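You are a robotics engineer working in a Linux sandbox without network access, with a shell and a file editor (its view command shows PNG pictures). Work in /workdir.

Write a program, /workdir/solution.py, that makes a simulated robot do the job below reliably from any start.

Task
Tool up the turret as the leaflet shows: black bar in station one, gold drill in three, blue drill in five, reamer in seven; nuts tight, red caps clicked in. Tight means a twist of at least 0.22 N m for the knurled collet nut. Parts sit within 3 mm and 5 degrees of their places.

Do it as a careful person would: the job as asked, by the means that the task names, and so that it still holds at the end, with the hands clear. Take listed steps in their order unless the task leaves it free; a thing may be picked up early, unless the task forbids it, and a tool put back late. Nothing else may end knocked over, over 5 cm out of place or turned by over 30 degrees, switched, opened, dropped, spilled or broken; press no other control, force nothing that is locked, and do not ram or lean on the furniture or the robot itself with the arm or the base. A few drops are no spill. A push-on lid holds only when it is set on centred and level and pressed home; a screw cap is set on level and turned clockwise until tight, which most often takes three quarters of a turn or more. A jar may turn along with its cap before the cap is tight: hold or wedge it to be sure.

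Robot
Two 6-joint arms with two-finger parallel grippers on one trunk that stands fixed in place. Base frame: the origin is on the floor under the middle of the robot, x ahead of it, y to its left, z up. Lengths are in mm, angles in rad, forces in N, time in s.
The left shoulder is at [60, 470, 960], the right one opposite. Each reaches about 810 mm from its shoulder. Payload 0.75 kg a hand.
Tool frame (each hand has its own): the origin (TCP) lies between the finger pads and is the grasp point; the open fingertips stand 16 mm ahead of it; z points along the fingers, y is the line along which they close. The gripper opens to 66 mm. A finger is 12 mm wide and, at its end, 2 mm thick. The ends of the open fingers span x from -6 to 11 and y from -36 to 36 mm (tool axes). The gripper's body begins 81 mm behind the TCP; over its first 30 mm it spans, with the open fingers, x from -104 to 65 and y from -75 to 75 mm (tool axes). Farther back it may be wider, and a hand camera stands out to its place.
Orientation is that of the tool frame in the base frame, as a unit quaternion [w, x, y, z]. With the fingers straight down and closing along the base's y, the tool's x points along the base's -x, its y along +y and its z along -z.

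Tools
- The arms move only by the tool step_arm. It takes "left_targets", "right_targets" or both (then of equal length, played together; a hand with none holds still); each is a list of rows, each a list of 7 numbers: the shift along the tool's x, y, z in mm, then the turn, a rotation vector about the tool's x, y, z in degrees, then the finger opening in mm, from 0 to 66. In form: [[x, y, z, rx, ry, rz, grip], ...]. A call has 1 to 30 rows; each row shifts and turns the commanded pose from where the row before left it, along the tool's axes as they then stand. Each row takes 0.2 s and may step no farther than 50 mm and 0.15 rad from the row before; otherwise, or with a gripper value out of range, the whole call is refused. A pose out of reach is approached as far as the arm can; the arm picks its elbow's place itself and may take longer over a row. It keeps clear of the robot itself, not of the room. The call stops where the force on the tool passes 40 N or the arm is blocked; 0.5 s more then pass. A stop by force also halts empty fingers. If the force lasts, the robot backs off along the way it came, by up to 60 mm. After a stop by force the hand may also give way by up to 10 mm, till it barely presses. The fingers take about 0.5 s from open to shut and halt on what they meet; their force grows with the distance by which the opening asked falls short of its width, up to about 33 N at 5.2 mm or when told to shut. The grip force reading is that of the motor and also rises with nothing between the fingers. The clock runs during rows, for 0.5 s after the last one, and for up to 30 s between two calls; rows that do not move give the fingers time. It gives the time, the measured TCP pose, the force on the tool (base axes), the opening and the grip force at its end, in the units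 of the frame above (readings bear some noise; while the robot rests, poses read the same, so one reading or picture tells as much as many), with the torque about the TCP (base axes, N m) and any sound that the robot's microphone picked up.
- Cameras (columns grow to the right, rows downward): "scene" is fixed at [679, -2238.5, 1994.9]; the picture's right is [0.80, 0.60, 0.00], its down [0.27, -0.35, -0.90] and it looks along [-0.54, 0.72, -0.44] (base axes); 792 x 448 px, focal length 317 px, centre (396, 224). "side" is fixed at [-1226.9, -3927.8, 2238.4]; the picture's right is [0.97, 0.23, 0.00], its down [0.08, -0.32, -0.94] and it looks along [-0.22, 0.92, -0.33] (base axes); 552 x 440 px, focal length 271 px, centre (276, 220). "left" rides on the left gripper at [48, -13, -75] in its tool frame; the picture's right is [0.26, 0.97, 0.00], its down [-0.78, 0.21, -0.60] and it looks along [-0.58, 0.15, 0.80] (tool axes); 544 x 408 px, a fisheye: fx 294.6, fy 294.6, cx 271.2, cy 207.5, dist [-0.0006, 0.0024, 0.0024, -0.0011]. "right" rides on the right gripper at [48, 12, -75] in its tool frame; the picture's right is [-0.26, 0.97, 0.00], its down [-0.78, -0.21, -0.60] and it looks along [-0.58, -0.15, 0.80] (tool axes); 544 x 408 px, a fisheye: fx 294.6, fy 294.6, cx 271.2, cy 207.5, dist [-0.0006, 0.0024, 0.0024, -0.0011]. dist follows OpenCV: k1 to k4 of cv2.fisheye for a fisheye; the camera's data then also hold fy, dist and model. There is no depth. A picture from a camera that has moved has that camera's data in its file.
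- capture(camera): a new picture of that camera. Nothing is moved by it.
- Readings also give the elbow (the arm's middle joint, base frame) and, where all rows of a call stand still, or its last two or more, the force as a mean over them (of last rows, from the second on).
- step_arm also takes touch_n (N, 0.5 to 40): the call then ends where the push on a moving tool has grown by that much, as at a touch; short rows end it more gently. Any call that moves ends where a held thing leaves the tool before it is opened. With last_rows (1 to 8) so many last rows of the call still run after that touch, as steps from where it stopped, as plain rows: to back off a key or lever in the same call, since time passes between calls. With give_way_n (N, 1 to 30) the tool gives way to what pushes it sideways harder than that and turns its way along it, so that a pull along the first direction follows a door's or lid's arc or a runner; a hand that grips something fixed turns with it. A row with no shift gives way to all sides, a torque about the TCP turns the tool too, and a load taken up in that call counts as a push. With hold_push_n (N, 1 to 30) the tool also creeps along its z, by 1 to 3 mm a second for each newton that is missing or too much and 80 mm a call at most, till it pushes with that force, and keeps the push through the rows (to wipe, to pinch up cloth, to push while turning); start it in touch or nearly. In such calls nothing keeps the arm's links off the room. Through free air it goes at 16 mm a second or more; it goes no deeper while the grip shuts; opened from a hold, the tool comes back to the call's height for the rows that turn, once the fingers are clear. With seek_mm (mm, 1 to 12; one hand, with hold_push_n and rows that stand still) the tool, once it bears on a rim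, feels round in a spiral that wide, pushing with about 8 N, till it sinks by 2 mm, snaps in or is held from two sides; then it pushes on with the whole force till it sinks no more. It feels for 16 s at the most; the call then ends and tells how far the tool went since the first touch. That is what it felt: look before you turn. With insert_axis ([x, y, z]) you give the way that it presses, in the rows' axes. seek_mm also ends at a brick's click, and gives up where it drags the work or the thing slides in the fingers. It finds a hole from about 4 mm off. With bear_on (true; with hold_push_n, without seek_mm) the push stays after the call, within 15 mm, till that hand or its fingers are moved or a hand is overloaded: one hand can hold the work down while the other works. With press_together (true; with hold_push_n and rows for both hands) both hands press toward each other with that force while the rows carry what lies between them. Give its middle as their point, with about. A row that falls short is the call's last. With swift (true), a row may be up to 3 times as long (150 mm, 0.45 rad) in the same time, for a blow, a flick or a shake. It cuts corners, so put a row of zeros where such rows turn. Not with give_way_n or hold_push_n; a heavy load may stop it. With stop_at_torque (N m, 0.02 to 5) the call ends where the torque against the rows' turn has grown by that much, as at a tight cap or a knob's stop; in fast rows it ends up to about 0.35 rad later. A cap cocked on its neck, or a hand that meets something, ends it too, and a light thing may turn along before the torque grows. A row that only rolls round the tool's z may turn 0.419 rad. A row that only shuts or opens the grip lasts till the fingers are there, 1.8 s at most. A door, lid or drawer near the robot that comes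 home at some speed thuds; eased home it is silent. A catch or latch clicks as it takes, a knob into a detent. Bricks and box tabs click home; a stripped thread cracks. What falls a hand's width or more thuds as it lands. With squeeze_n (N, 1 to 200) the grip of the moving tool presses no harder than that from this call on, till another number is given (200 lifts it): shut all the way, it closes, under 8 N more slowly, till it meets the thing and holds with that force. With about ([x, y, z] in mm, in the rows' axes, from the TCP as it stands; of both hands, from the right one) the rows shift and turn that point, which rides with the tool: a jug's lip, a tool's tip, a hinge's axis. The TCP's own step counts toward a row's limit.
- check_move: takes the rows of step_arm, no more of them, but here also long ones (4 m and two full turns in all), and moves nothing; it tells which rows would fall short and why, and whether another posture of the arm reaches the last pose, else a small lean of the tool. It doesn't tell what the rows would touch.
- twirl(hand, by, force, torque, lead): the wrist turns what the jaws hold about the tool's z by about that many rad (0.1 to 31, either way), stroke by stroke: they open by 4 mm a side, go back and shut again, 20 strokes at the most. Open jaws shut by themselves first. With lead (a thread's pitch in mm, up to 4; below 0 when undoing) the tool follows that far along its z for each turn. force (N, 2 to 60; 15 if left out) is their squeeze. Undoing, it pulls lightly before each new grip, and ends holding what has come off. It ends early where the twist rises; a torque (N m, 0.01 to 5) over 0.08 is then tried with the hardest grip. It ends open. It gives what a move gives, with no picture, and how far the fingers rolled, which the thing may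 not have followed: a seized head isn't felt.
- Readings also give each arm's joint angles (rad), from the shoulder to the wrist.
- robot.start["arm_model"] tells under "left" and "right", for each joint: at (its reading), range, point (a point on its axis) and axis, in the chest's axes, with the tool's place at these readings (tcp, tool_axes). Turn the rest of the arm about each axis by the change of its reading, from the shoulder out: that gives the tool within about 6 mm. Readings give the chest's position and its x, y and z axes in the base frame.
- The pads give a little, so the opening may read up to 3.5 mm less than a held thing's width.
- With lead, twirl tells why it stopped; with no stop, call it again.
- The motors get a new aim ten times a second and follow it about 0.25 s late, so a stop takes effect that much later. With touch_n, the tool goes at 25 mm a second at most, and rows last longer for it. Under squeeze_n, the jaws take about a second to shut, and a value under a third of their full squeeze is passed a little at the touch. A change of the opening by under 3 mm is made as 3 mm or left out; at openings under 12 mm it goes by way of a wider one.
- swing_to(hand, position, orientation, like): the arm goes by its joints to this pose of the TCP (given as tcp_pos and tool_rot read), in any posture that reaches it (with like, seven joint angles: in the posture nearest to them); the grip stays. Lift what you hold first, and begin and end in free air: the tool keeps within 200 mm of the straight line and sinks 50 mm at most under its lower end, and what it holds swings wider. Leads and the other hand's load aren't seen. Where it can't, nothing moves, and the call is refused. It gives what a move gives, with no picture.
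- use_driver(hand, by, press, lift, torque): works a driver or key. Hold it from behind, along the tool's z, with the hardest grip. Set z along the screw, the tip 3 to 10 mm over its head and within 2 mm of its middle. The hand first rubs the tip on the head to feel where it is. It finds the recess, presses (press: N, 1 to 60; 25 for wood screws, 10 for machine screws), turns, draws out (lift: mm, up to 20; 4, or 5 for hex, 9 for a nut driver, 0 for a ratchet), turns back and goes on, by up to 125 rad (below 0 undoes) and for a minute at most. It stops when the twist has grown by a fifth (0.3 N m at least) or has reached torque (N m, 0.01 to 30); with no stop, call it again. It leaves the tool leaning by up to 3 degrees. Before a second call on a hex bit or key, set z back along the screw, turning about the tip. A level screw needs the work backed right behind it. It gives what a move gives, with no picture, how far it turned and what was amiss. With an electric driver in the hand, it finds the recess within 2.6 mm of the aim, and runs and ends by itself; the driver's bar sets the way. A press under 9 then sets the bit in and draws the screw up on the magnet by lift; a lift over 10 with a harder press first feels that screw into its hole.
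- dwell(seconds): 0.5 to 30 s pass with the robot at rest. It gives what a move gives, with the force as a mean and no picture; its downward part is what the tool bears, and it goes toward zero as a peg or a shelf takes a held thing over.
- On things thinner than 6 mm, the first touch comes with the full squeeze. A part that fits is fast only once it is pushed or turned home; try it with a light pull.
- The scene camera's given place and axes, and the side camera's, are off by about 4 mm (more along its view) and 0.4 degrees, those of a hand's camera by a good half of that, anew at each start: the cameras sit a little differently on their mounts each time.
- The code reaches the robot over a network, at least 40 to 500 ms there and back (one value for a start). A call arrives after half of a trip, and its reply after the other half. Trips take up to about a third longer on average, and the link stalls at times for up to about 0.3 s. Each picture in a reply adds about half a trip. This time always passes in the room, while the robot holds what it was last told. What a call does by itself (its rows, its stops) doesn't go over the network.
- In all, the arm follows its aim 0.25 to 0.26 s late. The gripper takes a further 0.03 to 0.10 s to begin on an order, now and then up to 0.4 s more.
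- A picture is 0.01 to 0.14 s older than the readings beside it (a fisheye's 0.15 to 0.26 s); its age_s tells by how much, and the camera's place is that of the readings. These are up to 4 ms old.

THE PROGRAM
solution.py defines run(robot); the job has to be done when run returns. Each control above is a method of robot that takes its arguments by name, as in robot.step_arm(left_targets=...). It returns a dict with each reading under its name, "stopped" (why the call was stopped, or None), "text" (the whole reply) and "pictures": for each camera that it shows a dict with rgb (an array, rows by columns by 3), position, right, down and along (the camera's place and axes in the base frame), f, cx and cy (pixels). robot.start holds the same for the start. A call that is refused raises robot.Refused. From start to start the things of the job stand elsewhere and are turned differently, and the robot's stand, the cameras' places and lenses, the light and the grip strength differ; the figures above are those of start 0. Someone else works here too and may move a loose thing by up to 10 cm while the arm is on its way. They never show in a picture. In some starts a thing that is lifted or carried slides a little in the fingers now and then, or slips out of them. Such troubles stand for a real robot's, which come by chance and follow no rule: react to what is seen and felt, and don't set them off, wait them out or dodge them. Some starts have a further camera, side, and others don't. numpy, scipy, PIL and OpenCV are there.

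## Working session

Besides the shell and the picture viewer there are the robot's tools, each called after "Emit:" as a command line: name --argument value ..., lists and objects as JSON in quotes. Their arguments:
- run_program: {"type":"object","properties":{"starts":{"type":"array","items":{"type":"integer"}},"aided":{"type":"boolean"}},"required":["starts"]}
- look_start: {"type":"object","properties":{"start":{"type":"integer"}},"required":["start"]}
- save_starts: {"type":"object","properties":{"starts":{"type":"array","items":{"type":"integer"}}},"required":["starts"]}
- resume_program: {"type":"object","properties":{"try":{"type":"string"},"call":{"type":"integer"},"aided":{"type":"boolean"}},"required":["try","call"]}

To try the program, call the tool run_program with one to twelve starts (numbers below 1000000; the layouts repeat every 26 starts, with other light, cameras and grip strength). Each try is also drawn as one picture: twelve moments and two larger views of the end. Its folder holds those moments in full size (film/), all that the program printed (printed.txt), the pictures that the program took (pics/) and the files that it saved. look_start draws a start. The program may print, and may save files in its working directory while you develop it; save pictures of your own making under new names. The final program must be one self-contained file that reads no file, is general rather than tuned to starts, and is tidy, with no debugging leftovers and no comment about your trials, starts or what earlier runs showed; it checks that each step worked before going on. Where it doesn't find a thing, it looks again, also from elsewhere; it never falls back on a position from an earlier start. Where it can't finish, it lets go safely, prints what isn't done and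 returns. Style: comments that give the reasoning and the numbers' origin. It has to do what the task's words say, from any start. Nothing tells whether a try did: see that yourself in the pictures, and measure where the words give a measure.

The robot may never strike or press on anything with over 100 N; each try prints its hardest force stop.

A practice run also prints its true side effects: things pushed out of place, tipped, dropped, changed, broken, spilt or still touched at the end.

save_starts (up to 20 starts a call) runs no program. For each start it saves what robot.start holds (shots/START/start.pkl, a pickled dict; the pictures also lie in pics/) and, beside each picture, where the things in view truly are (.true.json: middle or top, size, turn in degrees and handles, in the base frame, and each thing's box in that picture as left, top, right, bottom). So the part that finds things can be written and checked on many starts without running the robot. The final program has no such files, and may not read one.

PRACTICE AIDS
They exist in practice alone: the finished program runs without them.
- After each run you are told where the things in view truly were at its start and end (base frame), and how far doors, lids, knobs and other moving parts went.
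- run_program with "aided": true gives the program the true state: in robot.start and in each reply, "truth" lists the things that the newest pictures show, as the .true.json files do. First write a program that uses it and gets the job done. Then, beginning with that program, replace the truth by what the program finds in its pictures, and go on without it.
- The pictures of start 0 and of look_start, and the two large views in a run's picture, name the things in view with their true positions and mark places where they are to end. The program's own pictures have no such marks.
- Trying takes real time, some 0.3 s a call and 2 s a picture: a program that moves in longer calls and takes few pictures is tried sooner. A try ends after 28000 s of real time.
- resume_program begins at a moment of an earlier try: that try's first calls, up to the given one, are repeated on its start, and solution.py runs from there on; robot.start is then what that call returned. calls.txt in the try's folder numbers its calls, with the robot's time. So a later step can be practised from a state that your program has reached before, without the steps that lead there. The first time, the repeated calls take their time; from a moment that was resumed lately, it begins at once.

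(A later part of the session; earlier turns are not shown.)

```bash
cd /workdir; wc runs/031_start5/log.txt; grep -v "^   swing\|^   lower\|^STATE" runs/031_start5/log.txt | cut -c1-330 | head -150
```

```text
  298  5157 30039 runs/031_start5/log.txt
REVIEW 
STOCK missing [] odd [] call 61
TAKE red cap right lean 20 h26 spin 290 open 46 cost 0.1 [-145.7 -124.1    0.3] lift 22.0 call 61 t 91.2
  confirm v [28, 29] [1, 1] a0.76 c1.00 d [-0.1 -0.3  0.1] T[-0.2 -0.6 -0.3] t0/0 y37
  look v30 a0.62 n84 dfoot [-0.1 -0.1 -0.1] dax 0.3 corr [-0.1 -0.3  0. ] T[-0.4 -0.6 -1.6] t0/1 y37
 PUT [-58.7 -58.7  47.5] spin 50 cost 0.0 lift 37.0 w 28.1 call 75
  look v31 a0.69 n84 dfoot [-0.4 -0.4  0.2] dax 0.9 corr [-0.8 -0.7 -2.4] T[-0.5 -1.1 -3.2] t0/1 y-113
   feel_down True -0.0,-0.3,20.4(0) 0.1,1.1,17.3(-2) 0.9,2.2,12.9(-1) 0.5,1.5,8.5(0) -0.3,0.4,4.7(1) -0.2,0.4,2.2(0) 0.3,1.3,1.4(-2) 0.5,1.6,-0.7(-2) 0.3,1.5,-2.6(-1) 0.1,1.5,-5.2(0) F [2.8 3.6 3.9] lead [0. 0. 0.] call 88
      !! 90 None snap
   click_in None 0.9,2.5,4.2(-16) F [-6.  -4.9 21.5] lead [ -0.6  -0.9 -16.1] call 93
 AT the red cap of station 2 v [32] a0.67 c1.00 n123 [-0.1  0.  49. ] home True T[-0.3 -0.5 -0.8] t0/1 y-113 t 151.9
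TAKE red cap right lean 30 h26 spin 0 open 46 cost 0.3 [-161.1 -453.2    0.2] lift 22.0 call 98 t 151.9
  confirm v [33, 34] [1, 1] a0.70 c1.00 d [-0.5 -0.2  0. ] T[-0.4 -0.6  0. ] t0/0 y115
  look v35 a0.62 n84 dfoot [-0.9  0.7  0.3] dax 0.6 corr [0.2 0.6 0.1] T[ 0.   0.4 -0.1] t0/0 y115
 PUT [ 58.7 -58.7  47.5] spin 40 cost 0.0 lift 37.0 w 28.4 call 111
  look v36 a0.61 n85 dfoot [-0.2 -0.2 -0.4] dax 0.9 corr [-0.   0.2 -0.1] T[-0.7 -0.6 -0. ] t0/1 y22
   feel_down True 4.0,-0.9,20.2(0) 2.2,0.8,17.5(-2) 1.7,1.5,15.3(-3) 0.9,1.0,10.5(-3) -0.0,0.3,7.0(0) 0.0,0.5,5.3(-1) 0.0,0.2,2.4(0) -0.3,0.3,-0.1(0) -0.3,0.2,-2.5(-0) -0.2,0.8,-5.3(0) F [2.6 1.7 2.8] lead [0. 0. 0.] call 124
      !! 128 None snap
   click_in None 0.7,1.5,1.9(-6) 0.7,1.2,0.9(-9) F [ 0.6  0.9 12.9] lead [-1.8 -1.5 -8.7] call 128
 AT the red cap of station 4 v [37] a0.66 c1.00 n114 [-0.3 -0.1 48.7] home True T[ 0.4 -0.4 -0.5] t0/1 y22 t 198.2
TAKE red cap right lean 30 h26 spin 260 open 46 cost 2.6 [ 141.4 -306.7    0.1] lift 22.0 call 133 t 198.2
  confirm v [38, 39] [1, 1] a0.71 c1.00 d [ 0.1 -0.1  0.6] T[-0.4 -0.2 -0.5] t0/0 y-25
  look v40(free) a0.59 n87 dfoot [-0.1  1.3 -0.3] dax 0.4 corr [0. 0. 0.] T[ 0.2  0.  -0. ] t1/1 y-25
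 PUT [-180.  100.    0.] spin 70 cost 0.3 lift 22.0 w 28.4 call 147
  look v41 a0.54 n87 dfoot [ 0.1  0.1 -0.1] dax 0.4 corr [-0.1  0.3  0.3] T[-0.7 -0.9 -0.6] t0/0 y-38
   feel_down True 2.8,-3.1,19.8(0) 0.5,-1.6,13.9(1) 0.5,0.0,9.6(-0) 0.7,0.6,7.0(-1) 1.0,1.6,5.6(-1) 1.3,2.1,5.3(-2) 1.6,2.8,4.6(-4) 1.2,2.2,2.0(-4) 0.9,1.3,0.3(-1) F [2.  2.5 4.2] lead [0. 0. 0.] call 159
TAKE red cap left lean 30 h26 spin 160 open 46 cost 0.2 [-180.  100.    0.] lift 22.0 call 165 t 241.4
  confirm v [42, 43] [1, 0] a0.73 c1.00 d [1.2 1.4 0.6] T[-0.2 -0.4 -0.4] t0/0 y-38
  look v44(free) a0.65 n86 dfoot [-0.5 -0.1  0.5] dax 0.5 corr [0. 0. 0.] T[-0.2  0.1 -0.2] t0/1 y-38
 PUT [58.7 58.7 47.5] spin 340 cost 0.3 lift 37.0 w 28.4 call 180
  look v45 a0.61 n86 dfoot [-0.5  0.2  0. ] dax 0.8 corr [0.2 0.5 0.1] T[-0.1 -0.2 -0.8] t1/1 y142
   feel_down True -1.9,-1.6,21.0(0) -0.6,-0.7,16.1(-0) -0.6,-0.9,10.8(0) 1.3,-1.5,9.6(-3) 1.5,-1.4,6.9(-3) 0.6,-0.5,4.0(0) 0.5,-0.4,1.7(-0) 0.4,-0.0,-0.3(-0) 0.1,0.8,-4.3(2) F [-2.   2.2  2.9] lead [0. 0. 0.] call 193
      !! 197 None snap
   click_in None 1.6,0.0,2.1(-5) 1.1,0.2,1.3(-8) F [ 0.  -0.9 12.8] lead [-1.2  1.5 -8.3] call 197
 AT the red cap of station 6 v [46] a0.71 c1.00 n117 [-0.3 -0.  48.7] home True T[ 0.4  0.4 -0.5] t0/1 y142 t 294.3
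TAKE red cap right lean 20 h26 spin 280 open 46 cost 8.3 [ 142.8 -245.7    0.1] lift 22.0 call 202 t 294.3
  confirm v [47, 48] [1, 0] a0.71 c1.00 d [-0.1 -0.1  0.3] T[ 0.3 -0.3 -0.2] t0/0 y139
  look v49(free) a0.62 n90 dfoot [0.3 0.8 0. ] dax 0.5 corr [ 0.  0. -0.] T[ 0.6 -0.2 -0.7] t1/1 y139
 PUT [ -80. -220.   22.] spin 180 cost 0.1 lift 22.0 w 28.4 call 217
  look v50 a0.65 n89 dfoot [-0.1 -0.  -0. ] dax 0.5 corr [ 0.6 -0.2  0. ] T[ 0.2 -1.  -1.4] t0/1 y-117
   feel_down True 0.7,0.0,17.6(0) -0.2,1.0,12.3(0) -0.1,1.0,9.3(-1) 0.1,0.9,6.2(0) 1.3,1.5,3.6(0) 1.1,0.8,1.2(-0) 1.0,0.7,0.5(-2) F [6.1 4.3 6.1] lead [-0.5 -0.3 -1.8] call 227
TAKE red cap right lean 30 h26 spin 180 open 46 cost 0.2 [ -80. -220.   22.] lift 22.0 call 233 t 338.8
PRINT At the red cap of station 8: a reducing sleeve has been moved. call 238
REVIEW red2 0.79/460 red4 0.77/597 red6 0.79/579
STOCK missing [] odd [] call 276
TAKE red cap right lean 30 h26 spin 100 open 46 cost 0.2 [ -77.7 -220.5   22.2] lift 22.0 call 276 t 399.7
PRINT At the red cap of station 8: a reducing sleeve has been moved. call 281
REVIEW red2 0.79/470 red4 0.78/586 red6 0.79/574
STOCK missing [] odd [] call 319
TAKE red cap right lean 30 h26 spin 120 open 46 cost 0.2 [ -77.6 -220.4   22.1] lift 22.0 call 319 t 471.7
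PRINT At the red cap of station 8: a reducing sleeve has been moved. call 324
REVIEW red2 0.79/459 red4 0.78/587 red6 0.79/572
STOCK missing [] odd [] call 362
TAKE collet holder left lean 20 h65 spin 70 open 48 cost 0.0 [ 77.  138.9  -0. ] lift 27.0 call 362 t 543.5
  confirm v [111, 112] [1, 1] a0.73 c1.00 d [ 0.  -0.  -0.1] T[-0.   0.1  0.4] t0/0 y113
  look v113 a0.62 n170 dfoot [ 0.1 -0.3 -0.1] dax 0.4 corr [-0.1  0.4  0.5] T[-0.6  0.4  1.6] t1/1 y113
 PUT [ 0.  83.  25.5] spin 320 cost 0.0 lift 62.0 w 31.3 call 380
  look v114 a0.61 n170 dfoot [ 0.4 -0.3 -0.2] dax 0.2 corr [-0.1  0.3  0.2] T[-1.2  0.1  1.3] t1/1 y106
   feel_down True 0.3,-2.6,18.9(0) 0.2,-0.9,13.6(0) 0.0,-0.8,10.0(-1) -0.1,-0.6,5.4(1) -0.2,-0.4,3.3(-0) 0.5,0.4,1.1(-0) 0.5,0.5,-1.6(0) 0.7,0.6,-3.5(-1) 1.0,0.2,-5.4(-1) F [ 1.  -1.3 -0.2] lead [0. 0. 0.] call 392
 AT the collet holder of station 7 v [115] a0.72 c1.00 n211 [ 0.6 -0.1 25.1] home True T[-0.9  0.2  1.1] t0/1 y106 t 605.4
TAKE collet holder left lean 40 h65 spin 280 open 48 cost 0.5 [ 50.1 356.    0.1] lift 22.0 call 403 t 605.4
  confirm v [116, 117] [1, 1] a0.75 c1.00 d [ 0.2  0.2 -0.3] T[-0.3 -0.1  0.4] t0/0 y-31
  look v118(free) a0.65 n199 dfoot [-0.1  2.   0.5] dax 0.7 corr [0. 0. 0.] T[-0.3 -0.6  0.3] t0/1 y-31
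 PUT [  0.  -83.   25.5] spin 330 cost 0.5 lift 62.0 w 31.3 call 416
  look v119 a0.61 n200 dfoot [-2.2  1.   0.3] dax 2.1 corr [0.3 0.1 0.3] T[-0.  -0.4  0.1] t1/2 y-154
   feel_down True 1.9,2.1,16.2(0) 3.1,2.1,14.5(-3) 1.7,1.3,11.9(-5) 1.5,0.3,12.1(-4) 1.5,-1.9,12.1(-8) 0.6,-0.3,6.9(-7) 0.7,-0.6,7.0(-3) -0.2,1.2,1.7(0) -0.3,0.2,2.0(-3) -0.1,-0.2,2.3(-6) 0.4,-1.2,2.8(-9) 0.5,-1.6,2.7(-8) -1.0,-0.2,-1.2(-5) -0.3,-1.1,-0.7(-3) 0.3,-0.9,-1.2(-5) 1.0,-1.2,-1.2(-7) 1.3,-0.8,-4.1(-7) F [ 5.7 -7.2 -2.
 AT the collet holder of station 3 v [120] a0.65 c1.00 n213 [ 0.4 -0.3 25.9] home True T[-0.2  0.4  0.4] t0/0 y-155 t 659.9
TAKE spring collet right lean 50 h36 spin 90 open 40 cost 1.1 [  14.7 -228.    -0.4] lift 52.0 call 448 t 659.9
  confirm v [121, 122] [1, 1] a0.56 c1.00 d [0.9 0.3 0.1] T[-0.6 -0.3  0.4] t0/0 y59
  look v123 a0.63 n92 dfoot [-0.2 -0.   0.6] dax 1.0 corr [0.4 0.  0.1] T[-0.5 -0.2  0. ] t0/1 y58
 PUT [ 1.2 82.6 75.6] spin 70 cost 2.0 lift 47.0 w 23.0 call 464
  look v124 a0.64 n91 dfoot [-0.2 -0.3 -0.1] dax 0.1 corr [ 0.2 -0.  -0.8] T[-0.4 -1.1 -0.9] t1/0 y147
  mouth [-0.4  1.2 -0.2] a0.65 T[-0.4 -0.9  1.3] t0/1 y106
   feel_down True 3.7,-2.6,17.5(0) 3.4,-2.2,14.5(-2) 4.3,-2.1,13.3(-4) 4.2,-1.8,10.9(-6) 0.8,-0.6,6.9(0) 0.8,-0.3,6.2(-2) 1.0,-0.1,5.5(-4) 1.0,0.3,4.2(-5) -0.5,0.0,0.8(1) -0.5,0.3,1.1(-3) -0.4,0.8,1.5(-6) 0.0,1.4,1.9(-9) -0.4,1.4,1.0(-8) -0.7,1.3,-0.6(-9) -0.8,0.9,-3.0(-0) -0.4,1.5,-2.5(-3) -1.0,1.3,-4.8(-3) F [1.8 2.2 3.3] lead
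 AT the spring collet of station 7 v [125] a0.57 c1.00 n87 [ 1.  -0.2 76.2] home True T[ 0.1  0.3 -0.2] t0/1 y146 t 718.7
TAKE spring collet right lean 40 h36 spin 150 open 40 cost 4.3 [ 248.9 -283.1   -0.3] lift 22.0 call 493 t 718.7
  confirm v [126, 127] [0, 0] a0.59 c1.00 d [0.6 0.3 0.1] T[ 0.4 -0.1  0.2] t0/0 y124
  look v128(free) a0.66 n94 dfoot [ 0.6  0.3 -0.2] dax 1.0 corr [ 0. -0.  0.] T[-0.8 -0.1  0.5] t0/1 y124
 PUT [  0.  -83.4  76.4] spin 100 cost 0.6 lift 47.0 w 23.2 call 507
  look v129 a0.55 n94 dfoot [ 0.2 -1.9  0.4] dax 1.0 corr [-0.   0.2 -0.1] T[-0.1  0.7 -0.9] t1/1 y-151
  mouth [0.1 0.3 0. ] a0.64 T[-0.3  0.1  0.3] t0/0 y-155
   feel_down True 3.1,-2.8,21.5(0) 1.4,-1.2,17.0(-1) 0.9,-1.2,11.1(1) 0.6,-0.1,8.8(-1) 0.2,-0.5,3.7(2) 0.8,-0.1,2.9(-2) -0.4,0.5,0.2(-1) -1.1,0.1,-4.3(2) F [-4.9 -3.7  2.3] lead [0. 0. 0.] call 518
 AT the spring collet of station 3 v [130] a0.63 c1.00 n90 [ 0.2 -0.6 77. ] home True T[-0.3  1.8 -1. ] t0/0 y-151 t 761.2
TAKE reamer right lean 50 h52 spin 290 open 28 cost 0.9 [  61.9 -303.1    4.1] lift 52.0 call 528 t 761.2
  confirm v [131, 132] [1, 1] a0.71 c1.00 d [-1.6  1.2 -0. ] T[-0.1  0.2  1. ] t0/0 y-90
  look v133 a0.63 n88 dfoot [0.  2.3 1.1] dax 1.4 corr [ 0.2 -0.1 -0. ] T[ 0.2 -2.5 -0.4] t1/1 y-90
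 PUT [ 0.7 82.5 76.2] spin 70 cost 1.7 lift 62.0 w 10.8 call 544
  look v134 a0.70 n88 dfoot [-0.6 -2.   1.1] dax 3.5 corr [0.1 0.3 0.1] T[-1.3 -2.7 -1.2] t1/3 y-107
  mouth [-0.   0.5  0.1] a0.56 T[ 0.2 -0.1 -0.4] t0/1 y146
   feel_down True -1.1,0.8,17.1(0) -0.8,1.7,18.1(-6) -0.8,1.6,16.2(-9) -1.0,1.7,14.5(-12) -2.1,1.3,10.5(-13) -1.5,2.0,11.4(-4) -1.1,1.1,9.3(-6) 0.2,1.2,9.7(-3) 0.2,0.6,7.6(-5) 0.1,0.1,4.4(1) -0.3,-0.3,2.7(-1) -0.2,-0.1,-0.6(1) -0.1,0.2,-3.1(-0) -0.1,0.4,-5.3(-0) F [-0.8 -0.6  3.4] lead [0. 0. 0.] call 562
 AT the reamer of station 7 v [135] a0.69 c1.00 n75 [ 0.6 -0.5 75.5] home True T[0.4 0.7 0.5] t0/0 y-107 t 816.2
TAKE gold drill right lean 30 h52 spin 350 open 28 cost 0.4 [  60.1 -193.     4.4] lift 52.0 call 573 t 816.2
  confirm v [136, 137] [1, 1] a0.54 c1.00 d [-0.4 -0.7 -0.8] T[-0.  -0.3  1.3] t0/1 y-90
  look v138 a0.61 n96 dfoot [-0.7  5.3 -0.9] dax 2.3 corr [ 0.1 -0.1  0.1] T[ 0.  -1.4  2.2] t1/1 y-90
 PUT [  0.3 -83.9  77. ] spin 40 cost 0.1 lift 62.0 w 10.8 call 588
  look v139 a0.68 n96 dfoot [ 0.1 -0.1 -1. ] dax 0.9 corr [ 0.1  0.  -0.1] T[-1.6 -1.5  3.3] t1/1 y-150
  mouth [-0.7  1.5 -0. ] a0.62 T[ 0.5  0.3 -1. ] t0/0 y-151
   feel_down True 1.5,-1.6,20.7(0) 1.2,-0.6,15.6(0) 1.1,-0.6,11.2(-1) 0.6,-1.0,6.7(1) 1.3,-0.7,4.4(-0) 0.4,-1.5,2.1(-0) 0.9,-1.3,-2.4(2) 1.1,-0.8,-4.1(-1) F [-0.9 -2.5  2.1] lead [0. 0. 0.] call 599
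 AT the gold drill of station 3 v [140] a0.49 c1.00 n93 [ 0.3 -0.2 76.8] home True T[-0.5 -0.1 -0.8] t0/0 y-150 t 864.0
TAKE collet nut left lean 30 h15 spin 340 open 58 cost 0.3 [-151.8  266.5   -0.2] lift 22.0 call 612 t 864.0
  confirm v [141, 142] [1, 0] a0.73 c0.89 d [-0.5  0.4  0.5] T[ 0.3  0.1 -0.2] t0/0 y116
  look v143(free) a0.68 n109 dfoot [-0.  -0.3 -0.1] dax 0.3 corr [0. 0. 0.] T[ 0.1  0.  -0.5] t0/0 y116
 PUT [ 1.2 82.6 97.6] spin 290 cost 0.4 lift 102.0 w 40.5 call 626
  look v144 a0.67 n108 dfoot [-0.1  0.  -0.3] dax 0.4 corr [ 0.1 -0.1 -0.1] T[-0.9  1.1  0.6] t0/0 y-147
  mouth [0.6 0.5 0. ] a0.64 T[-0.3  0.1  0.5] t0/0 y-107
   feel_down True -1.4,-1.8,17.0(0) -1.2,-1.9,13.3(-1) -1.7,-1.9,8.2(1) -1.8,-2.0,4.9(1) -1.6,-2.1,2.9(-0) -1.0,-1.9,0.4(0) -0.5,-1.4,-1.2(-1) 0.0,-0.6,-3.4(-0) -0.1,-0.6,-4.8(-1) F [ 0.6 -1.9  3. ] lead [0. 0. 0.] call 638
  look v145 a0.62 n94 dfoot [-0.1  0.2  0. ] dax 0.3 corr [-0.   0.1 -0.1] T[-0.7  0.4 -0.3] t0/0 y-147
  mouth [ 0.2  0.1 -0. ] a0.54 T[0.2 0.5 0.5] t0/0 y-107
   feel_down True 0.3,-0.0,17.8(0) 0.4,0.3,13.0(-0) 0.4,0.4,8.7(0) 0.2,0.4,6.4(-1) -0.1,0.2,2.4(2) -0.2,0.4,0.9(-1) F [ 1.8 -0.8  4.7] lead [0. 0. 0.] call 647
 AT the collet nut of station 7 v [146] a0.60 c0.86 n136 [ 1.3 -1.2 97.2] home True T[-1.2  1.1  0.9] t0/1 y-147 t 915.8
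SPANNER left collet nut lean 0 spin 400 call 654
    T[-1.2  1.1  0.9] t0/1 y-147 w 40.8
SPANNER left collet holder lean 60 spin 250 call 720
    T[-0.9  0.2  1.1] t0/1 y3 w 45.4
SPANNER right collet nut lean 50 spin 70 call 730
    T[-1.2  0.4  0.5] t0/0 y86 w 40.2
TAKE collet nut left lean 40 h15 spin 50 open 58 cost 0.7 [-120.   127.5    0.1] lift 22.0 call 753 t 1135.6
  confirm v [150, 151] [1, 0] a0.75 c0.93 d [-0.4  0.   0.3] T[ 0.4  0.5 -0.3] t0/0 y26
  look v152(free) a0.75 n109 dfoot [-0.  -0.4 -0.1] dax 0.1 corr [0. 0. 0.] T[0.3 1.1 0.1] t0/0 y26
 PUT [  0.  -83.4  98.4] spin 320 cost 1.0 lift 112.0 w 41.3 call 767
  look v153 a0.74 n109 dfoot [-0.3  0.3 -0.2] dax 0.4 corr [-0.  -0.2  0.2] T[-0.8  0.3 -0.3] t0/1 y111
  mouth [ 0.3 -0.1 -0. ] a0.43 T[-0.8 -0.  -0.8] t0/0 y-150
   feel_down True -1.2,0.6,15.6(0) -0.8,1.6,11.3(-1) -0.2,1.2,12.3(-5) 0.8,-0.0,13.3(-10) 1.4,-0.1,10.8(-12) 0.8,0.1,6.3(1) 1.2,0.3,4.4(-1) 0.9,1.4,0.3(2) 1.6,1.3,0.7(-3) 2.1,0.8,-0.2(-5) 2.4,0.4,-0.3(-7) 1.1,0.2,-3.1(-7) 0.5,0.9,-7.1(1) F [ 5.  -5.6  1.8] lead [0. 0. 0.] call 783
  look v154 a0.73 n95 dfoot [ 0.1 -0.2 -0.1] dax 0.3 corr [ 0.2  0.1 -0.2] T[-0.8  0.6 -0.3] t0/0 y111
  mouth [ 0.2 -0.2 -0. ] a0.35 T[-0.7  0.1 -0.8] t0/0 y-150
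   feel_down True -0.4,-1.0,18.0(0) -0.2,-0.6,12.7(0) 0.1,-0.9,9.5(-1) -0.7,-0.7,4.1(2) -0.3,-1.1,4.1(-2) 0.8,-0.8,3.4(-4) 1.0,-0.8,3.2(-7) 1.0,0.2,0.2(-6) F [ 1.8 -1.1  6.3] lead [0. 0. 0.] call 794
 AT the collet nut of station 3 v [155] a0.69 c1.00 n136 [ 0.7 -0.6 97.8] home True T[-0.8  0.7  0.3] t0/1 y111 t 1197.2
SPANNER right collet nut lean 30 spin 460 call 802
    T[-0.8  0.7  0.3] t0/1 y111 w 40.5
SPANNER right collet holder lean 70 spin 70 call 886
    T[-0.2  0.4  0.4] t0/0 y96 w 45.4
SPANNER left collet nut lean 40 spin 290 call 894
    T[-0.   0.4 -0.3] t0/0 y-4 w 41.0
TAKE boring holder left lean 30 h54 spin 340 open 62 cost 0.2 [-123.1  386.4   -0.1] lift 22.0 call 922 t 1444.2
  confirm v [159, 160] [1, 1] a0.75 c0.78 d [-0.1  0.5 -0.1] T[ 0.3 -0.9  0.2] t0/0 y56
  look v161(free) a0.68 n149 dfoot [0.5 0.2 0.6] dax 0.1 corr [0. 0. 0.] T[ 0.2 -0.6 -0.6] t1/1 y56
 PUT [83.  -0.  25.5] spin 330 cost 2.4 lift 62.0 w 45.6 call 938
  look v162 a0.73 n150 dfoot [ 0.9 -0.3 -0.6] dax 0.8 corr [0.1 0.1 0.5] T[-1.3  0.8  0.8] t0/1 y175
   feel_down True 1.7,0.9,18.2(0) 1.2,1.2,12.8(0) 1.9,-0.4,13.3(-5) -0.7,0.2,5.5(-1) -0.2,-0.3,5.1(-2) 0.5,-0.9,5.6(-5) 0.5,-0.9,5.7(-8) -0.3,-0.9,0.0(-5) 0.1,-1.5,0.4(-3) 0.4,-1.8,-1.3(-4) 1.8,-0.9,-2.8(-1) 1.9,-0.7,-2.9(-2) 1.0,0.3,-8.4(1) F [ 16.3 -15.5  -5.6] lead [0. 0. 0.] call 954
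 AT the boring holder of station 5 v [163] a0.81 c1.00 n169 [ 1.3 -0.3 25.2] home True T[-0.9  0.3  0.8] t0/1 y174 t 1505.2
TAKE boring holder left lean 30 h54 spin 110 open 62 cost 1.9 [228.1 265.   -0.7] lift 22.0 call 966 t 1505.2
  confirm v [164, 165] [0, 0] a0.75 c1.00 d [ 0.5  0.3 -0.2] T[-0.6 -0.3  0.9] t0/0 y-117
  look v166(free) a0.72 n148 dfoot [ 2.2 -0.5  0.6] dax 0.9 corr [ 0. -0.  0.] T[-0.6 -0.3 -0.4] t0/1 y-117
 PUT [-83.    0.   25.5] spin 340 cost 0.4 lift 62.0 w 44.3 call 980
      !! 981 stopped in row 5 (left hand): the force on the tool passed its limit at 40 N (the readings are from after the stop); the commanded pose is now the measured one None
PRINT At the boring holder of station 1: the left arm was stopped in row 5 (left hand): the force on the tool passed its limit at 40 N (the readings are from after the stop); the commanded pose is now the measured one. call 981
  look v167(free) a0.63 n148 dfoot [ 0.4  0.1 -0.2] dax 0.2 corr [ 0. -0.  0.] T[-1.9  0.1  0.1] t3/2 y-117
 PUT [-90. 220.   0.] spin 180 cost 0.2 lift 22.0 w 44.3 call 985
      !! 986 stopped in row 3 (left hand): the force on the tool passed its limit at 40 N (the readings are from after the stop); the commanded pose is now the measured one None
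PRINT Putting down the boring holder: the left arm was stopped in row 3 (left hand): the force on the tool passed its limit at 40 N (the readings are from after the stop); the commanded pose is now the measured one. call 986
```

```bash
cd /workdir && ls && wc -l src/*.py && cat build.py && cat ex14.py
```

```text
ba.pkl
ba.py
bak
base.py
build.py
cal0.pkl
cam.py
dev.py
ex1.py
ex10.py
ex11.py
ex12.py
ex13.py
ex14.py
ex15.py
ex16.py
ex17.py
ex18.py
ex19.py
ex2.py
ex3.py
ex4.py
ex5.py
ex6.py
ex7.py
ex8.py
ex9.py
exhead.py
exnut.py
fing.pkl
fing.py
fing2.py
fit0.py
mont.py
mos.py
nom.pkl
pics
plot.py
pnp0.pkl
pnp0.py
runs
shots
solution.py
src
start0
t1.py
t10.py
t11.py
t12.py
t13.py
t14.py
t15.py
t16.py
t17.py
t18.py
t19.py
t2.py
t20.py
t21.py
t22.py
t23.py
t24.py
t25.py
t26.py
t27.py
t28.py
t29.py
t3.py
t30.py
t4.py
t5.py
t6.py
t7.py
t8.py
t9.py
tab.py
v
xlog.py
   254 src/a_geom.py
   238 src/b_vision.py
   219 src/c_bench.py
   112 src/d_parts.py
    84 src/e_room.py
   242 src/f_rig.py
   266 src/g_find.py
   208 src/h_eyes.py
   241 src/i_plan.py
   386 src/j_hands.py
   272 src/k_job.py
  2522 total
import glob,sys
def source(extra=()):
    return ''.join(open(f).read() for f in sorted(glob.glob('/workdir/src/*.py'))+list(extra))
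if __name__=='__main__':
    open('/workdir/solution.py','w').write(source(sys.argv[1:]))
_run=run
def run(robot):
    global MOST_FAILURES
    MOST_FAILURES=3
    try: _run(Spy(robot))
    finally: save_views()
```

```bash
cd /workdir && cat src/a_geom.py src/b_vision.py
```

```text
import math
from functools import cached_property, lru_cache

import cv2
import numpy as np
from scipy.spatial.transform import Rotation

# Lengths are in mm and angles in rad, in the robot's base frame, unless a name says otherwise.
HANDS = ("left", "right")
OTHER = {"left": "right", "right": "left"}
UP = np.array([0.0, 0.0, 1.0])
DEG = math.pi / 180


# ---------------------------------------------------------------------------------- geometry
def norm(v):
    return math.sqrt(float(np.dot(v, v)))


def unit(v):
    return np.asarray(v, float) / (norm(v) + 1e-12)


def cross(a, b):
    a, b = np.asarray(a), np.asarray(b)
    return np.stack([a[..., 1] * b[..., 2] - a[..., 2] * b[..., 1],
                     a[..., 2] * b[..., 0] - a[..., 0] * b[..., 2],
                     a[..., 0] * b[..., 1] - a[..., 1] * b[..., 0]], -1)


def wrap(a):
    return (a + math.pi) % (2 * math.pi) - math.pi


def angle_between(a, b):
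    return math.atan2(norm(cross(a, b)), float(np.dot(a, b)))


def turn(w):
    """The rotation matrix of a rotation vector."""
    return cv2.Rodrigues(np.asarray(w, float))[0]


def turn_of(R):
    return Rotation.from_matrix(R).as_rotvec()


def turn_onto(a, b):
    """The least rotation that takes direction a to direction b."""
    axis = cross(a, b)
    return turn((unit(axis) if norm(axis) > 1e-9 else across(a)[0]) * angle_between(a, b))


def about_z(a):
    c, s = math.cos(a), math.sin(a)
    return np.array([[c, -s, 0], [s, c, 0], [0, 0, 1.0]])


def about_y(a):
    c, s = math.cos(a), math.sin(a)
    return np.array([[c, 0, s], [0, 1.0, 0], [-s, 0, c]])


def across(axis):
    """Two unit vectors square to the axis and to each other."""
    u = unit(cross(UP if abs(axis[2]) < 0.9 else [0, 1.0, 0], axis))
    return u, cross(axis, u)


def heading(v):
    return math.atan2(v[1], v[0])


def flat(a):
    return np.array([math.cos(a), math.sin(a), 0.0])


class Pose:
    """A rigid frame: p is its origin, the columns of R are its axes."""

    def __init__(self, p, R=None):
        self.p = np.array(p, float)
        self.R = np.eye(3) if R is None else R

    def __matmul__(self, other):
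        return Pose(self.p + self.R @ other.p, self.R @ other.R)

    def __call__(self, points):
        return np.asarray(points, float) @ self.R.T + self.p

    def inv(self):
        return Pose(-self.R.T @ self.p, self.R.T)

    def shifted(self, d):
        return Pose(self.p + d, self.R)

    def nudged(self, step):
        """Shifted by step[:3] and turned about its own origin by the rotation vector step[3:]."""
        return Pose(self.p + step[:3], turn(step[3:]) @ self.R)

    def turned(self, R, centre):
        return Pose(centre + R @ (self.p - centre), R @ self.R)

    def step_to(self, other):
        return np.r_[other.p - self.p, turn_of(other.R @ self.R.T)]


def aimed(towards, lean):
    """Tool axes with the fingers down, leaning so that they point towards that heading.

    The fingers close level. With a lean above 0 the camera is under the hand.
    """
    return about_z(towards) @ about_y(-lean) @ np.diag([-1.0, 1.0, -1.0])


# -------------------------------------------------------------------------------- kinematics
# The links of robot.start["arm_model"], folded back to zero joint angles: a shoulder, an offset
# elbow and a wrist whose three axes meet. The arms are mirror images, hence the sign.
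UPPER_ARM = np.array([59.6, 0.0, 300.0])
FOREARM, WRIST_TO_TCP = 300.0, 199.7
MIRROR = {"left": -1, "right": 1}
SHOULDER = {"left": np.array([60.0, 470.0, 960.0]), "right": np.array([60.0, -470.0, 960.0])}
REAL_JOINTS = [0, 1, 3, 4, 5, 6]  # the third of the seven readings is no joint
# The joints' ranges less a reserve; the elbow and the wrist are also kept from going straight,
# where small moves of the tool need large ones of the joints.
JOINT_LOW = np.array([-1.9, -1.7, 0.40, -2.9, 0.20, -2.97])
JOINT_HIGH = np.array([1.9, 1.18, 2.95, 2.9, 2.14, 2.97])


def links(hand, q):
    """The tool's pose, the joints' places (shoulder, elbow, wrist) and their six axes."""
    s = MIRROR[hand]
    R1 = about_z(s * q[0])
    R2 = R1 @ about_y(q[1])
    R3 = R2 @ about_y(q[2])
    R4 = R3 @ about_z(s * q[3])
    R6 = R4 @ about_y(q[4]) @ about_z(s * q[5])
    elbow = SHOULDER[hand] + R2 @ UPPER_ARM
    wrist = elbow + R3[:, 2] * FOREARM
    axes = np.array([s * UP, R1[:, 1], R1[:, 1], s * R3[:, 2], R4[:, 1], s * R6[:, 2]])
    return Pose(wrist + R6[:, 2] * WRIST_TO_TCP, R6), np.array([SHOULDER[hand], elbow, wrist]), axes


def forward(hand, q):
    return links(hand, q)[0]


def jacobian(hand, q, point=None):
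    """Shift of the point (the TCP if none is given) and turn of the tool for each joint."""
    tool, places, axes = links(hand, q)
    lever = (tool.p if point is None else point) - places[[0, 0, 1, 2, 2, 2]]
    return np.hstack([cross(axes, lever), axes]).T


def inverse(hand, pose):
    """The joint angles for a tool pose, elbow up and wrist bent down; None if it is too far."""
    s = MIRROR[hand]
    w = pose.p - pose.R[:, 2] * WRIST_TO_TCP - SHOULDER[hand]
    upper, offset = norm(UPPER_ARM), math.atan2(UPPER_ARM[0], UPPER_ARM[2])
    c = (w @ w - upper ** 2 - FOREARM ** 2) / (2 * upper * FOREARM)
    if abs(c) > 1:
        return None
    bend = math.acos(c)
    swing = heading(w)
    lift = (math.atan2(math.hypot(w[0], w[1]), w[2]) - offset
            - math.atan2(FOREARM * math.sin(bend), upper + FOREARM * c))
    M = (about_z(swing) @ about_y(lift + bend + offset)).T @ pose.R
    return np.array([s * swing, lift, bend + offset, s * math.atan2(M[1, 2], M[0, 2]),
                     math.acos(max(-1.0, min(1.0, M[2, 2]))), s * math.atan2(M[2, 1], -M[2, 0])])


def joint_room(q):
    """How far the nearest joint is from the end of its usable range; below 0 outside it."""
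    return -1.0 if q is None else float(min((q - JOINT_LOW).min(), (JOINT_HIGH - q).min()))


# ------------------------------------------------------------------------------------ solids
class Prism:
    """An upright convex prism; corners go counter-clockwise in the frame of the pose."""

    def __init__(self, name, pose, corners, low, high):
        self.name, self.pose, self.low, self.high = name, pose, low, high
        self.corners = np.asarray(corners, float)
        sides = np.roll(self.corners, -1, 0) - self.corners
        out = np.c_[sides[:, 1], -sides[:, 0], np.zeros(len(sides))]
        out /= np.linalg.norm(out, axis=1)[:, None]
        self.normals = np.vstack([out, UP, -UP]) @ pose.R.T
        self.offsets = np.r_[(out[:, :2] * self.corners).sum(1), high, -low] + self.normals @ pose.p
        middle = self.corners.mean(0)
        self.centre = pose([*middle, (low + high) / 2])
        self.reach = math.hypot(np.linalg.norm(self.corners - middle, axis=1).max(), (high - low) / 2)

    def distance(self, points):
        d = points @ self.normals.T - self.offsets
        side, top = d[..., :-2].max(-1), d[..., -2:].max(-1)
        return np.where((side > 0) & (top > 0), np.hypot(side, top), np.maximum(side, top))

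    def hides(self, eye, points, grow=0.0):
        """Whether the line from the eye to each point passes through the solid."""
        gap = self.offsets + grow - self.normals @ eye
        rate = (points - eye) @ self.normals.T
        t = gap / np.where(np.abs(rate) < 1e-9, 1e-9, rate)
        enter = np.where(rate < 0, t, 0).max(-1)
        leave = np.where(rate >= 0, t, 1).min(-1)
        return np.maximum(enter, 0) < np.minimum(leave, 1)


class Rod:
    """A cylinder from the foot along the axis."""

    def __init__(self, name, foot, axis, length, radius):
        self.name, self.foot, self.axis, self.length, self.radius = name, foot, axis, length, radius
        self.centre = foot + axis * length / 2
        self.reach = math.hypot(radius, length / 2)

    def distance(self, points):
        d = points - self.centre
        along = d @ self.axis
        side = np.sqrt(np.maximum((d * d).sum(-1) - along ** 2, 0)) - self.radius
        end = np.abs(along) - self.length / 2
        return np.where((side > 0) & (end > 0), np.hypot(side, end), np.maximum(side, end))

    def hides(self, eye, points, grow=0.0):
        e, d = eye - self.centre, points - eye
        e_along, d_along = e @ self.axis, d @ self.axis
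        d_along = np.where(np.abs(d_along) < 1e-9, 1e-9, d_along)
        a = np.maximum((d * d).sum(-1) - d_along ** 2, 1e-9)
        b = d @ e - d_along * e_along
        disc = b * b - a * (e @ e - e_along ** 2 - (self.radius + grow) ** 2)
        root = np.sqrt(np.maximum(disc, 0))
        half = self.length / 2 + grow
        t1, t2 = (-half - e_along) / d_along, (half - e_along) / d_along
        enter = np.maximum(np.maximum((-b - root) / a, np.minimum(t1, t2)), 0)
        leave = np.minimum(np.minimum((-b + root) / a, np.maximum(t1, t2)), 1)
        return (disc > 0) & (enter < leave)


def rectangle(x0, x1, y0, y1):
    return [(x0, y0), (x1, y0), (x1, y1), (x0, y1)]


def hidden(solids, eye, points, grow=0.0):
    out = np.zeros(points.shape[:-1], bool)
    if out.size == 0:
        return out
    cloud = points.reshape(-1, 3)
    middle = cloud.mean(0)
    spread = np.sqrt(((cloud - middle) ** 2).sum(1).max())
    sight = middle - eye
    for solid in solids:
        t = min(1.0, max(0.0, (solid.centre - eye) @ sight / (sight @ sight)))
        if norm(eye + t * sight - solid.centre) < solid.reach + spread + 2 * abs(grow):
            out |= solid.hides(eye, points, grow)
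    return out


# ------------------------------------------------------------------------------------ camera
# Where each camera is meant to sit on its hand: the figures of the robot's description, with one
# more digit from the pictures' own data.
MOUNTS = {hand: Pose([47.75, 12.65 * s, -74.5], Rotation.from_matrix(np.array(
    [[-0.2567 * s, 0.9665, 0], [-0.7751, -0.2060 * s, -0.5972], [-0.5773, -0.1532 * s, 0.8020]]).T).as_matrix())
    for hand, s in MIRROR.items()}


class Lens:
    """OpenCV's fisheye model, in the camera's own axes (right, down, along)."""

    def __init__(self, picture):
        self.f = np.array([picture["f"], picture.get("fy", picture["f"])], float)
        self.c = np.array([picture["cx"], picture["cy"]], float)
        self.k = [float(k) for k in picture["dist"]]
        self.height, self.width = picture["rgb"].shape[:2]

    def _stretch(self, theta):
        t, k = theta * theta, self.k
        return 1 + t * (k[0] + t * (k[1] + t * (k[2] + t * k[3])))

    def project(self, points):
        r = np.hypot(points[..., 0], points[..., 1]) + 1e-9
        theta = np.arctan2(r, points[..., 2])
        scale = theta * self._stretch(np.minimum(theta, 1.3)) / r
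        return points[..., :2] * scale[..., None] * self.f + self.c

    def rays(self, pixels):
        d = (np.asarray(pixels, float) - self.c) / self.f
        bent = np.hypot(d[..., 0], d[..., 1]) + 1e-9
        theta = bent / self._stretch(bent / self._stretch(bent))
        return np.concatenate([d * (np.sin(theta) / bent)[..., None], np.cos(theta)[..., None]], -1)


def sample(image, pixels, how=cv2.INTER_LINEAR):
    """The image's values at an array of pixel places; 0 outside it."""
    places = np.ascontiguousarray(pixels, np.float32).reshape(-1, 2)
    count = len(places)
    padded = np.zeros((count // 1024 + 1, 1024, 2), np.float32)
    padded.reshape(-1, 2)[:count] = np.clip(places, -1e4, 1e4)
    values = cv2.remap(image, padded, None, how).reshape(padded.size // 2, -1)[:count]
    return values.reshape(pixels.shape[:-1] + image.shape[2:])


# One finger as convex pieces (blade, knuckle, foot), in tool axes with y counted outward from the
# jaw. Triangulated from the hand cameras' pictures, with the opening as the base line.
TIP_BACK, TIP_FRONT, TIP_OUTER = np.array([(-1.1, 0, 16.3), (8.7, 0.05, 16.4), (8.55, 1.7, 16.8)])
BLADE_HEEL, BLADE_RIDGE = np.array([(-27.4, 7.3, -54.8), (14.0, 14.3, -11.2)])
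FINGER_PIECES = [
    np.array([TIP_BACK, TIP_FRONT, TIP_OUTER, BLADE_HEEL, BLADE_RIDGE, (-24, 20, -55), (18, 5.5, -41), (20, 27, -41.5)]),
    np.array([(17.5 + 10 * math.cos(a), y, -49.5 + 10 * math.sin(a)) for y in (6.3, 26.8) for a in np.arange(12) / 1.9]),
    np.array([(x, y, z) for x, z in ((-27, -55), (22, -55), (26, -72), (-20, -78)) for y in (7, 29)], float)]


def finger_points(points, side, opening):
    return (points + [0, opening / 2, 0]) * [1, side, 1]


class View:
    """A hand camera's picture, with the camera's true pose as well as it is known."""

    def __init__(self, hand, picture, q, opening):
        self.hand, self.q, self.opening = hand, q, opening
        self.lens = Lens(picture)
        self.rgb = np.ascontiguousarray(picture["rgb"][..., :3], np.uint8)
        self.camera = self.tool = self.free = None
        self.blockers = []  # the other arm and the load, which hide what is behind them
        self.anchored = False

    @property
    def image(self):
        return smoothed(self)

    def place(self, camera, mount):
        self.camera, self.tool = camera, camera @ mount.inv()

    def mask_fingers(self, mount, margin=4):
        """Marks as free the pixels that show neither a finger nor the lens's dark rim."""
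        lens = self.lens
        free = np.zeros((lens.height, lens.width), np.uint8)
        cv2.circle(free, (round(lens.c[0]), round(lens.c[1])), round(1.04 * lens.f[0]), 1, -1)
        share = np.linspace(0, 1, 7)[:, None, None, None]
        for side in (-1, 1):
            for piece in FINGER_PIECES:
                corners = mount.inv()(finger_points(piece, side, self.opening))
                # Straight edges bow in a fisheye, so points along them go into the outline too.
                cloud = (corners[:, None] * share + corners[None] * (1 - share)).reshape(-1, 3)
                cv2.fillConvexPoly(free, cv2.convexHull(np.round(lens.project(cloud)).astype(np.int32)), 0)
        disc = cv2.getStructuringElement(cv2.MORPH_ELLIPSE, (2 * margin + 1, 2 * margin + 1))
        self.free = cv2.erode(free, disc, borderValue=0)

    def project(self, points, camera=None):
        camera = camera or self.camera
        return self.lens.project((np.asarray(points, float) - camera.p) @ camera.R)

    def shows(self, points):
        return sample(self.free, self.project(points), cv2.INTER_NEAREST) > 0

    def on_level(self, pixels, z):
        rays = self.lens.rays(pixels) @ self.camera.R.T
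        return self.camera.p + rays * ((z - self.camera.p[2]) / np.minimum(rays[..., 2], -1e-3))[..., None]


@lru_cache(maxsize=24)
def smoothed(view):
    """The picture without its grain. The root curve keeps edges between dark things in play."""
    return cv2.GaussianBlur(np.float32(255 * (np.arange(256) / 255) ** 0.75)[view.rgb], (0, 0), 0.7)


# ------------------------------------------------------------------------------ edge fitting
class Edges:
    """Points on a model's edges.

    way is the edge's direction; side leads from the edge into the darker surface, and is zero
    where either side may be the darker one.
    """

    def __init__(self, points, way, side=None):
        self.points, self.way = np.asarray(points, float), np.asarray(way, float)
        self.side = np.zeros_like(self.points) if side is None else np.asarray(side, float)

    def __len__(self):
        return len(self.points)

    def __getitem__(self, keep):
        return Edges(self.points[keep], self.way[keep], self.side[keep])

    def moved(self, pose):
        return Edges(pose(self.points), self.way @ pose.R.T, self.side @ pose.R.T)

    @staticmethod
    def joined(many):
        return Edges(*(np.vstack([np.zeros((0, 3))] + [getattr(e, name) for e in many])
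                       for name in ("points", "way", "side")))

    @staticmethod
    def line(a, b, spacing, side=(0, 0, 0)):
        a, b = np.asarray(a, float), np.asarray(b, float)
        n = max(2, round(norm(b - a) / spacing))
        share = (np.arange(n)[:, None] + 0.5) / n
        return Edges(a + share * (b - a), np.tile(unit(b - a), (n, 1)), np.tile(side, (n, 1)))

    @staticmethod
    def circle(centre, radius, count, dark_inside=0, axis=UP):
        u, v = across(axis)
        a = np.arange(count)[:, None] * 2 * math.pi / count
        out = np.cos(a) * u + np.sin(a) * v
        return Edges(centre + radius * out, np.cos(a) * v - np.sin(a) * u, -dark_inside * out)


def finger_edges(opening):
    """The edges of the fingers that stand out against what lies behind: end, back and ridge."""
    lines = []
    for side in (-1, 1):
        inside = finger_points(np.array([4.0, 5.0, -7.0]), side, opening)
        for a, b, first, last in ((TIP_BACK, TIP_FRONT, 0.15, 0.85), (TIP_BACK, BLADE_HEEL, 0.03, 0.75),
                                  (TIP_OUTER, BLADE_RIDGE, 0.05, 0.95)):
            a, b = finger_points(a + np.outer([first, last], b - a), side, opening)
            lines.append(Edges.line(a, b, 1.0, inside - (a + b) / 2))
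    return Edges.joined(lines)


def edge_frames(view, camera, edges):
    """Each point's pixel, the edge's normal there, and the shift along that normal for each mm."""
    pixels = view.project(edges.points, camera)
    slope = (view.project(edges.points[:, None] + 0.05 * np.eye(3), camera) - pixels[:, None]) / 0.05
    way = np.einsum("nk,nkd->nd", edges.way, slope)
    way /= np.linalg.norm(way, axis=1)[:, None] + 1e-9
    normal = np.c_[-way[:, 1], way[:, 0]]
    return pixels, normal, np.einsum("nkd,nd->nk", slope, normal)


def find_edges(view, camera, edges, reach, masked=True):
    """Looks across each model edge for the picture's edge, up to reach pixels each way.

    Returns its offset in pixels, a weight from 0 to 1, the pixels for each mm that the point
    moves, and whether the point could be looked at.
    """
    pixels, normal, gain = edge_frames(view, camera, edges)
    steps = np.arange(-math.ceil(reach) - 2, math.ceil(reach) + 3, dtype=float)
    places = pixels[:, None] + steps[:, None] * normal[:, None]
    along = np.c_[normal[:, 1], -normal[:, 0]][:, None]
    profile = sum(sample(view.image, places + k * along) for k in (-1.0, 0.0, 1.0)) / 3
    change = (profile[:, 2:] - profile[:, :-2]) / 2
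    strength = np.sqrt((change ** 2).mean(2))
    darker = np.sign((edges.side * gain).sum(1))[:, None]
    strength = np.where(darker * change.mean(2) > 0, 0, strength)
    free = view.free if masked else np.ones_like(view.free)
    clear = sample(free, places[:, 1:-1], cv2.INTER_NEAREST) > 0
    before, middle, after = strength[:, :-2], strength[:, 1:-1], strength[:, 2:]
    peak = (middle >= before) & (middle > after) & clear[:, 1:-1]
    # The root keeps a strong stray edge from outbidding the near one.
    merit = np.where(peak, np.sqrt(middle) * np.exp(-0.5 * (steps[2:-2] / (0.7 * reach)) ** 2), 0)
    rows, best = np.arange(len(pixels)), merit.argmax(1)
    a, b, c = before[rows, best], middle[rows, best], after[rows, best]
    offset = steps[2:-2][best] + np.clip(0.5 * (a - c) / np.minimum(a - 2 * b + c, -1e-6), -0.5, 0.5)
    seen = clear[:, clear.shape[1] // 2]
    # Grain gives slopes of up to 1.5 levels a pixel; from 7.5 on an edge counts in full.
    weight = np.clip((b - 1.5) / 6, 0, 1) * (merit[rows, best] > 0) * seen
    return offset, weight, gain, seen


EDGE_NOISE = 1.0  # pixels; more than one point's scatter, as neighbours share their errors


def robust_step(rows, offset, weight, scale, prior, prior_step):
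    """Least squares for rows @ step = offset with a prior, far points counting less and less.

    Returns the step, and the information matrix and vector that the edges alone give.
    """
    step = np.zeros(rows.shape[1])
    for width in (2 * scale, scale, scale):
        w = weight / (1 + ((offset - rows @ step) / width) ** 2) ** 2 / EDGE_NOISE ** 2
        information, vector = (rows.T * w) @ rows, (rows.T * w) @ offset
        step = np.linalg.solve(information + prior, vector + prior @ prior_step)
    return step, information, vector


def agreement(offset, weight, seen):
    """The share of the points in view that lie on an edge of the picture."""
    return float((np.minimum(2 * weight, 1) * np.exp(-0.5 * (offset / 0.9) ** 2)).sum() / max(seen.sum(), 1))


def fit_camera(view, camera, doubt, edges, reaches, start=None, masked=True):
    """Moves the camera till the edges fall on those of its picture.

    Returns the pose, the edges' information about it, their agreement and how many were in view.
    """
    prior, fitted = np.linalg.inv(doubt), start or camera
    for reach in reaches:
        offset, weight, gain, seen = find_edges(view, fitted, edges, reach, masked)
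        rows = -np.hstack([gain, cross(edges.points - fitted.p, gain)])
        step, information, vector = robust_step(rows, offset, weight, 0.4 * reach, prior, fitted.step_to(camera))
        fitted = fitted.nudged(step)
    pull = vector - information @ step
    return fitted, (information, pull), agreement(offset - rows @ step, weight, seen), int(seen.sum())
```

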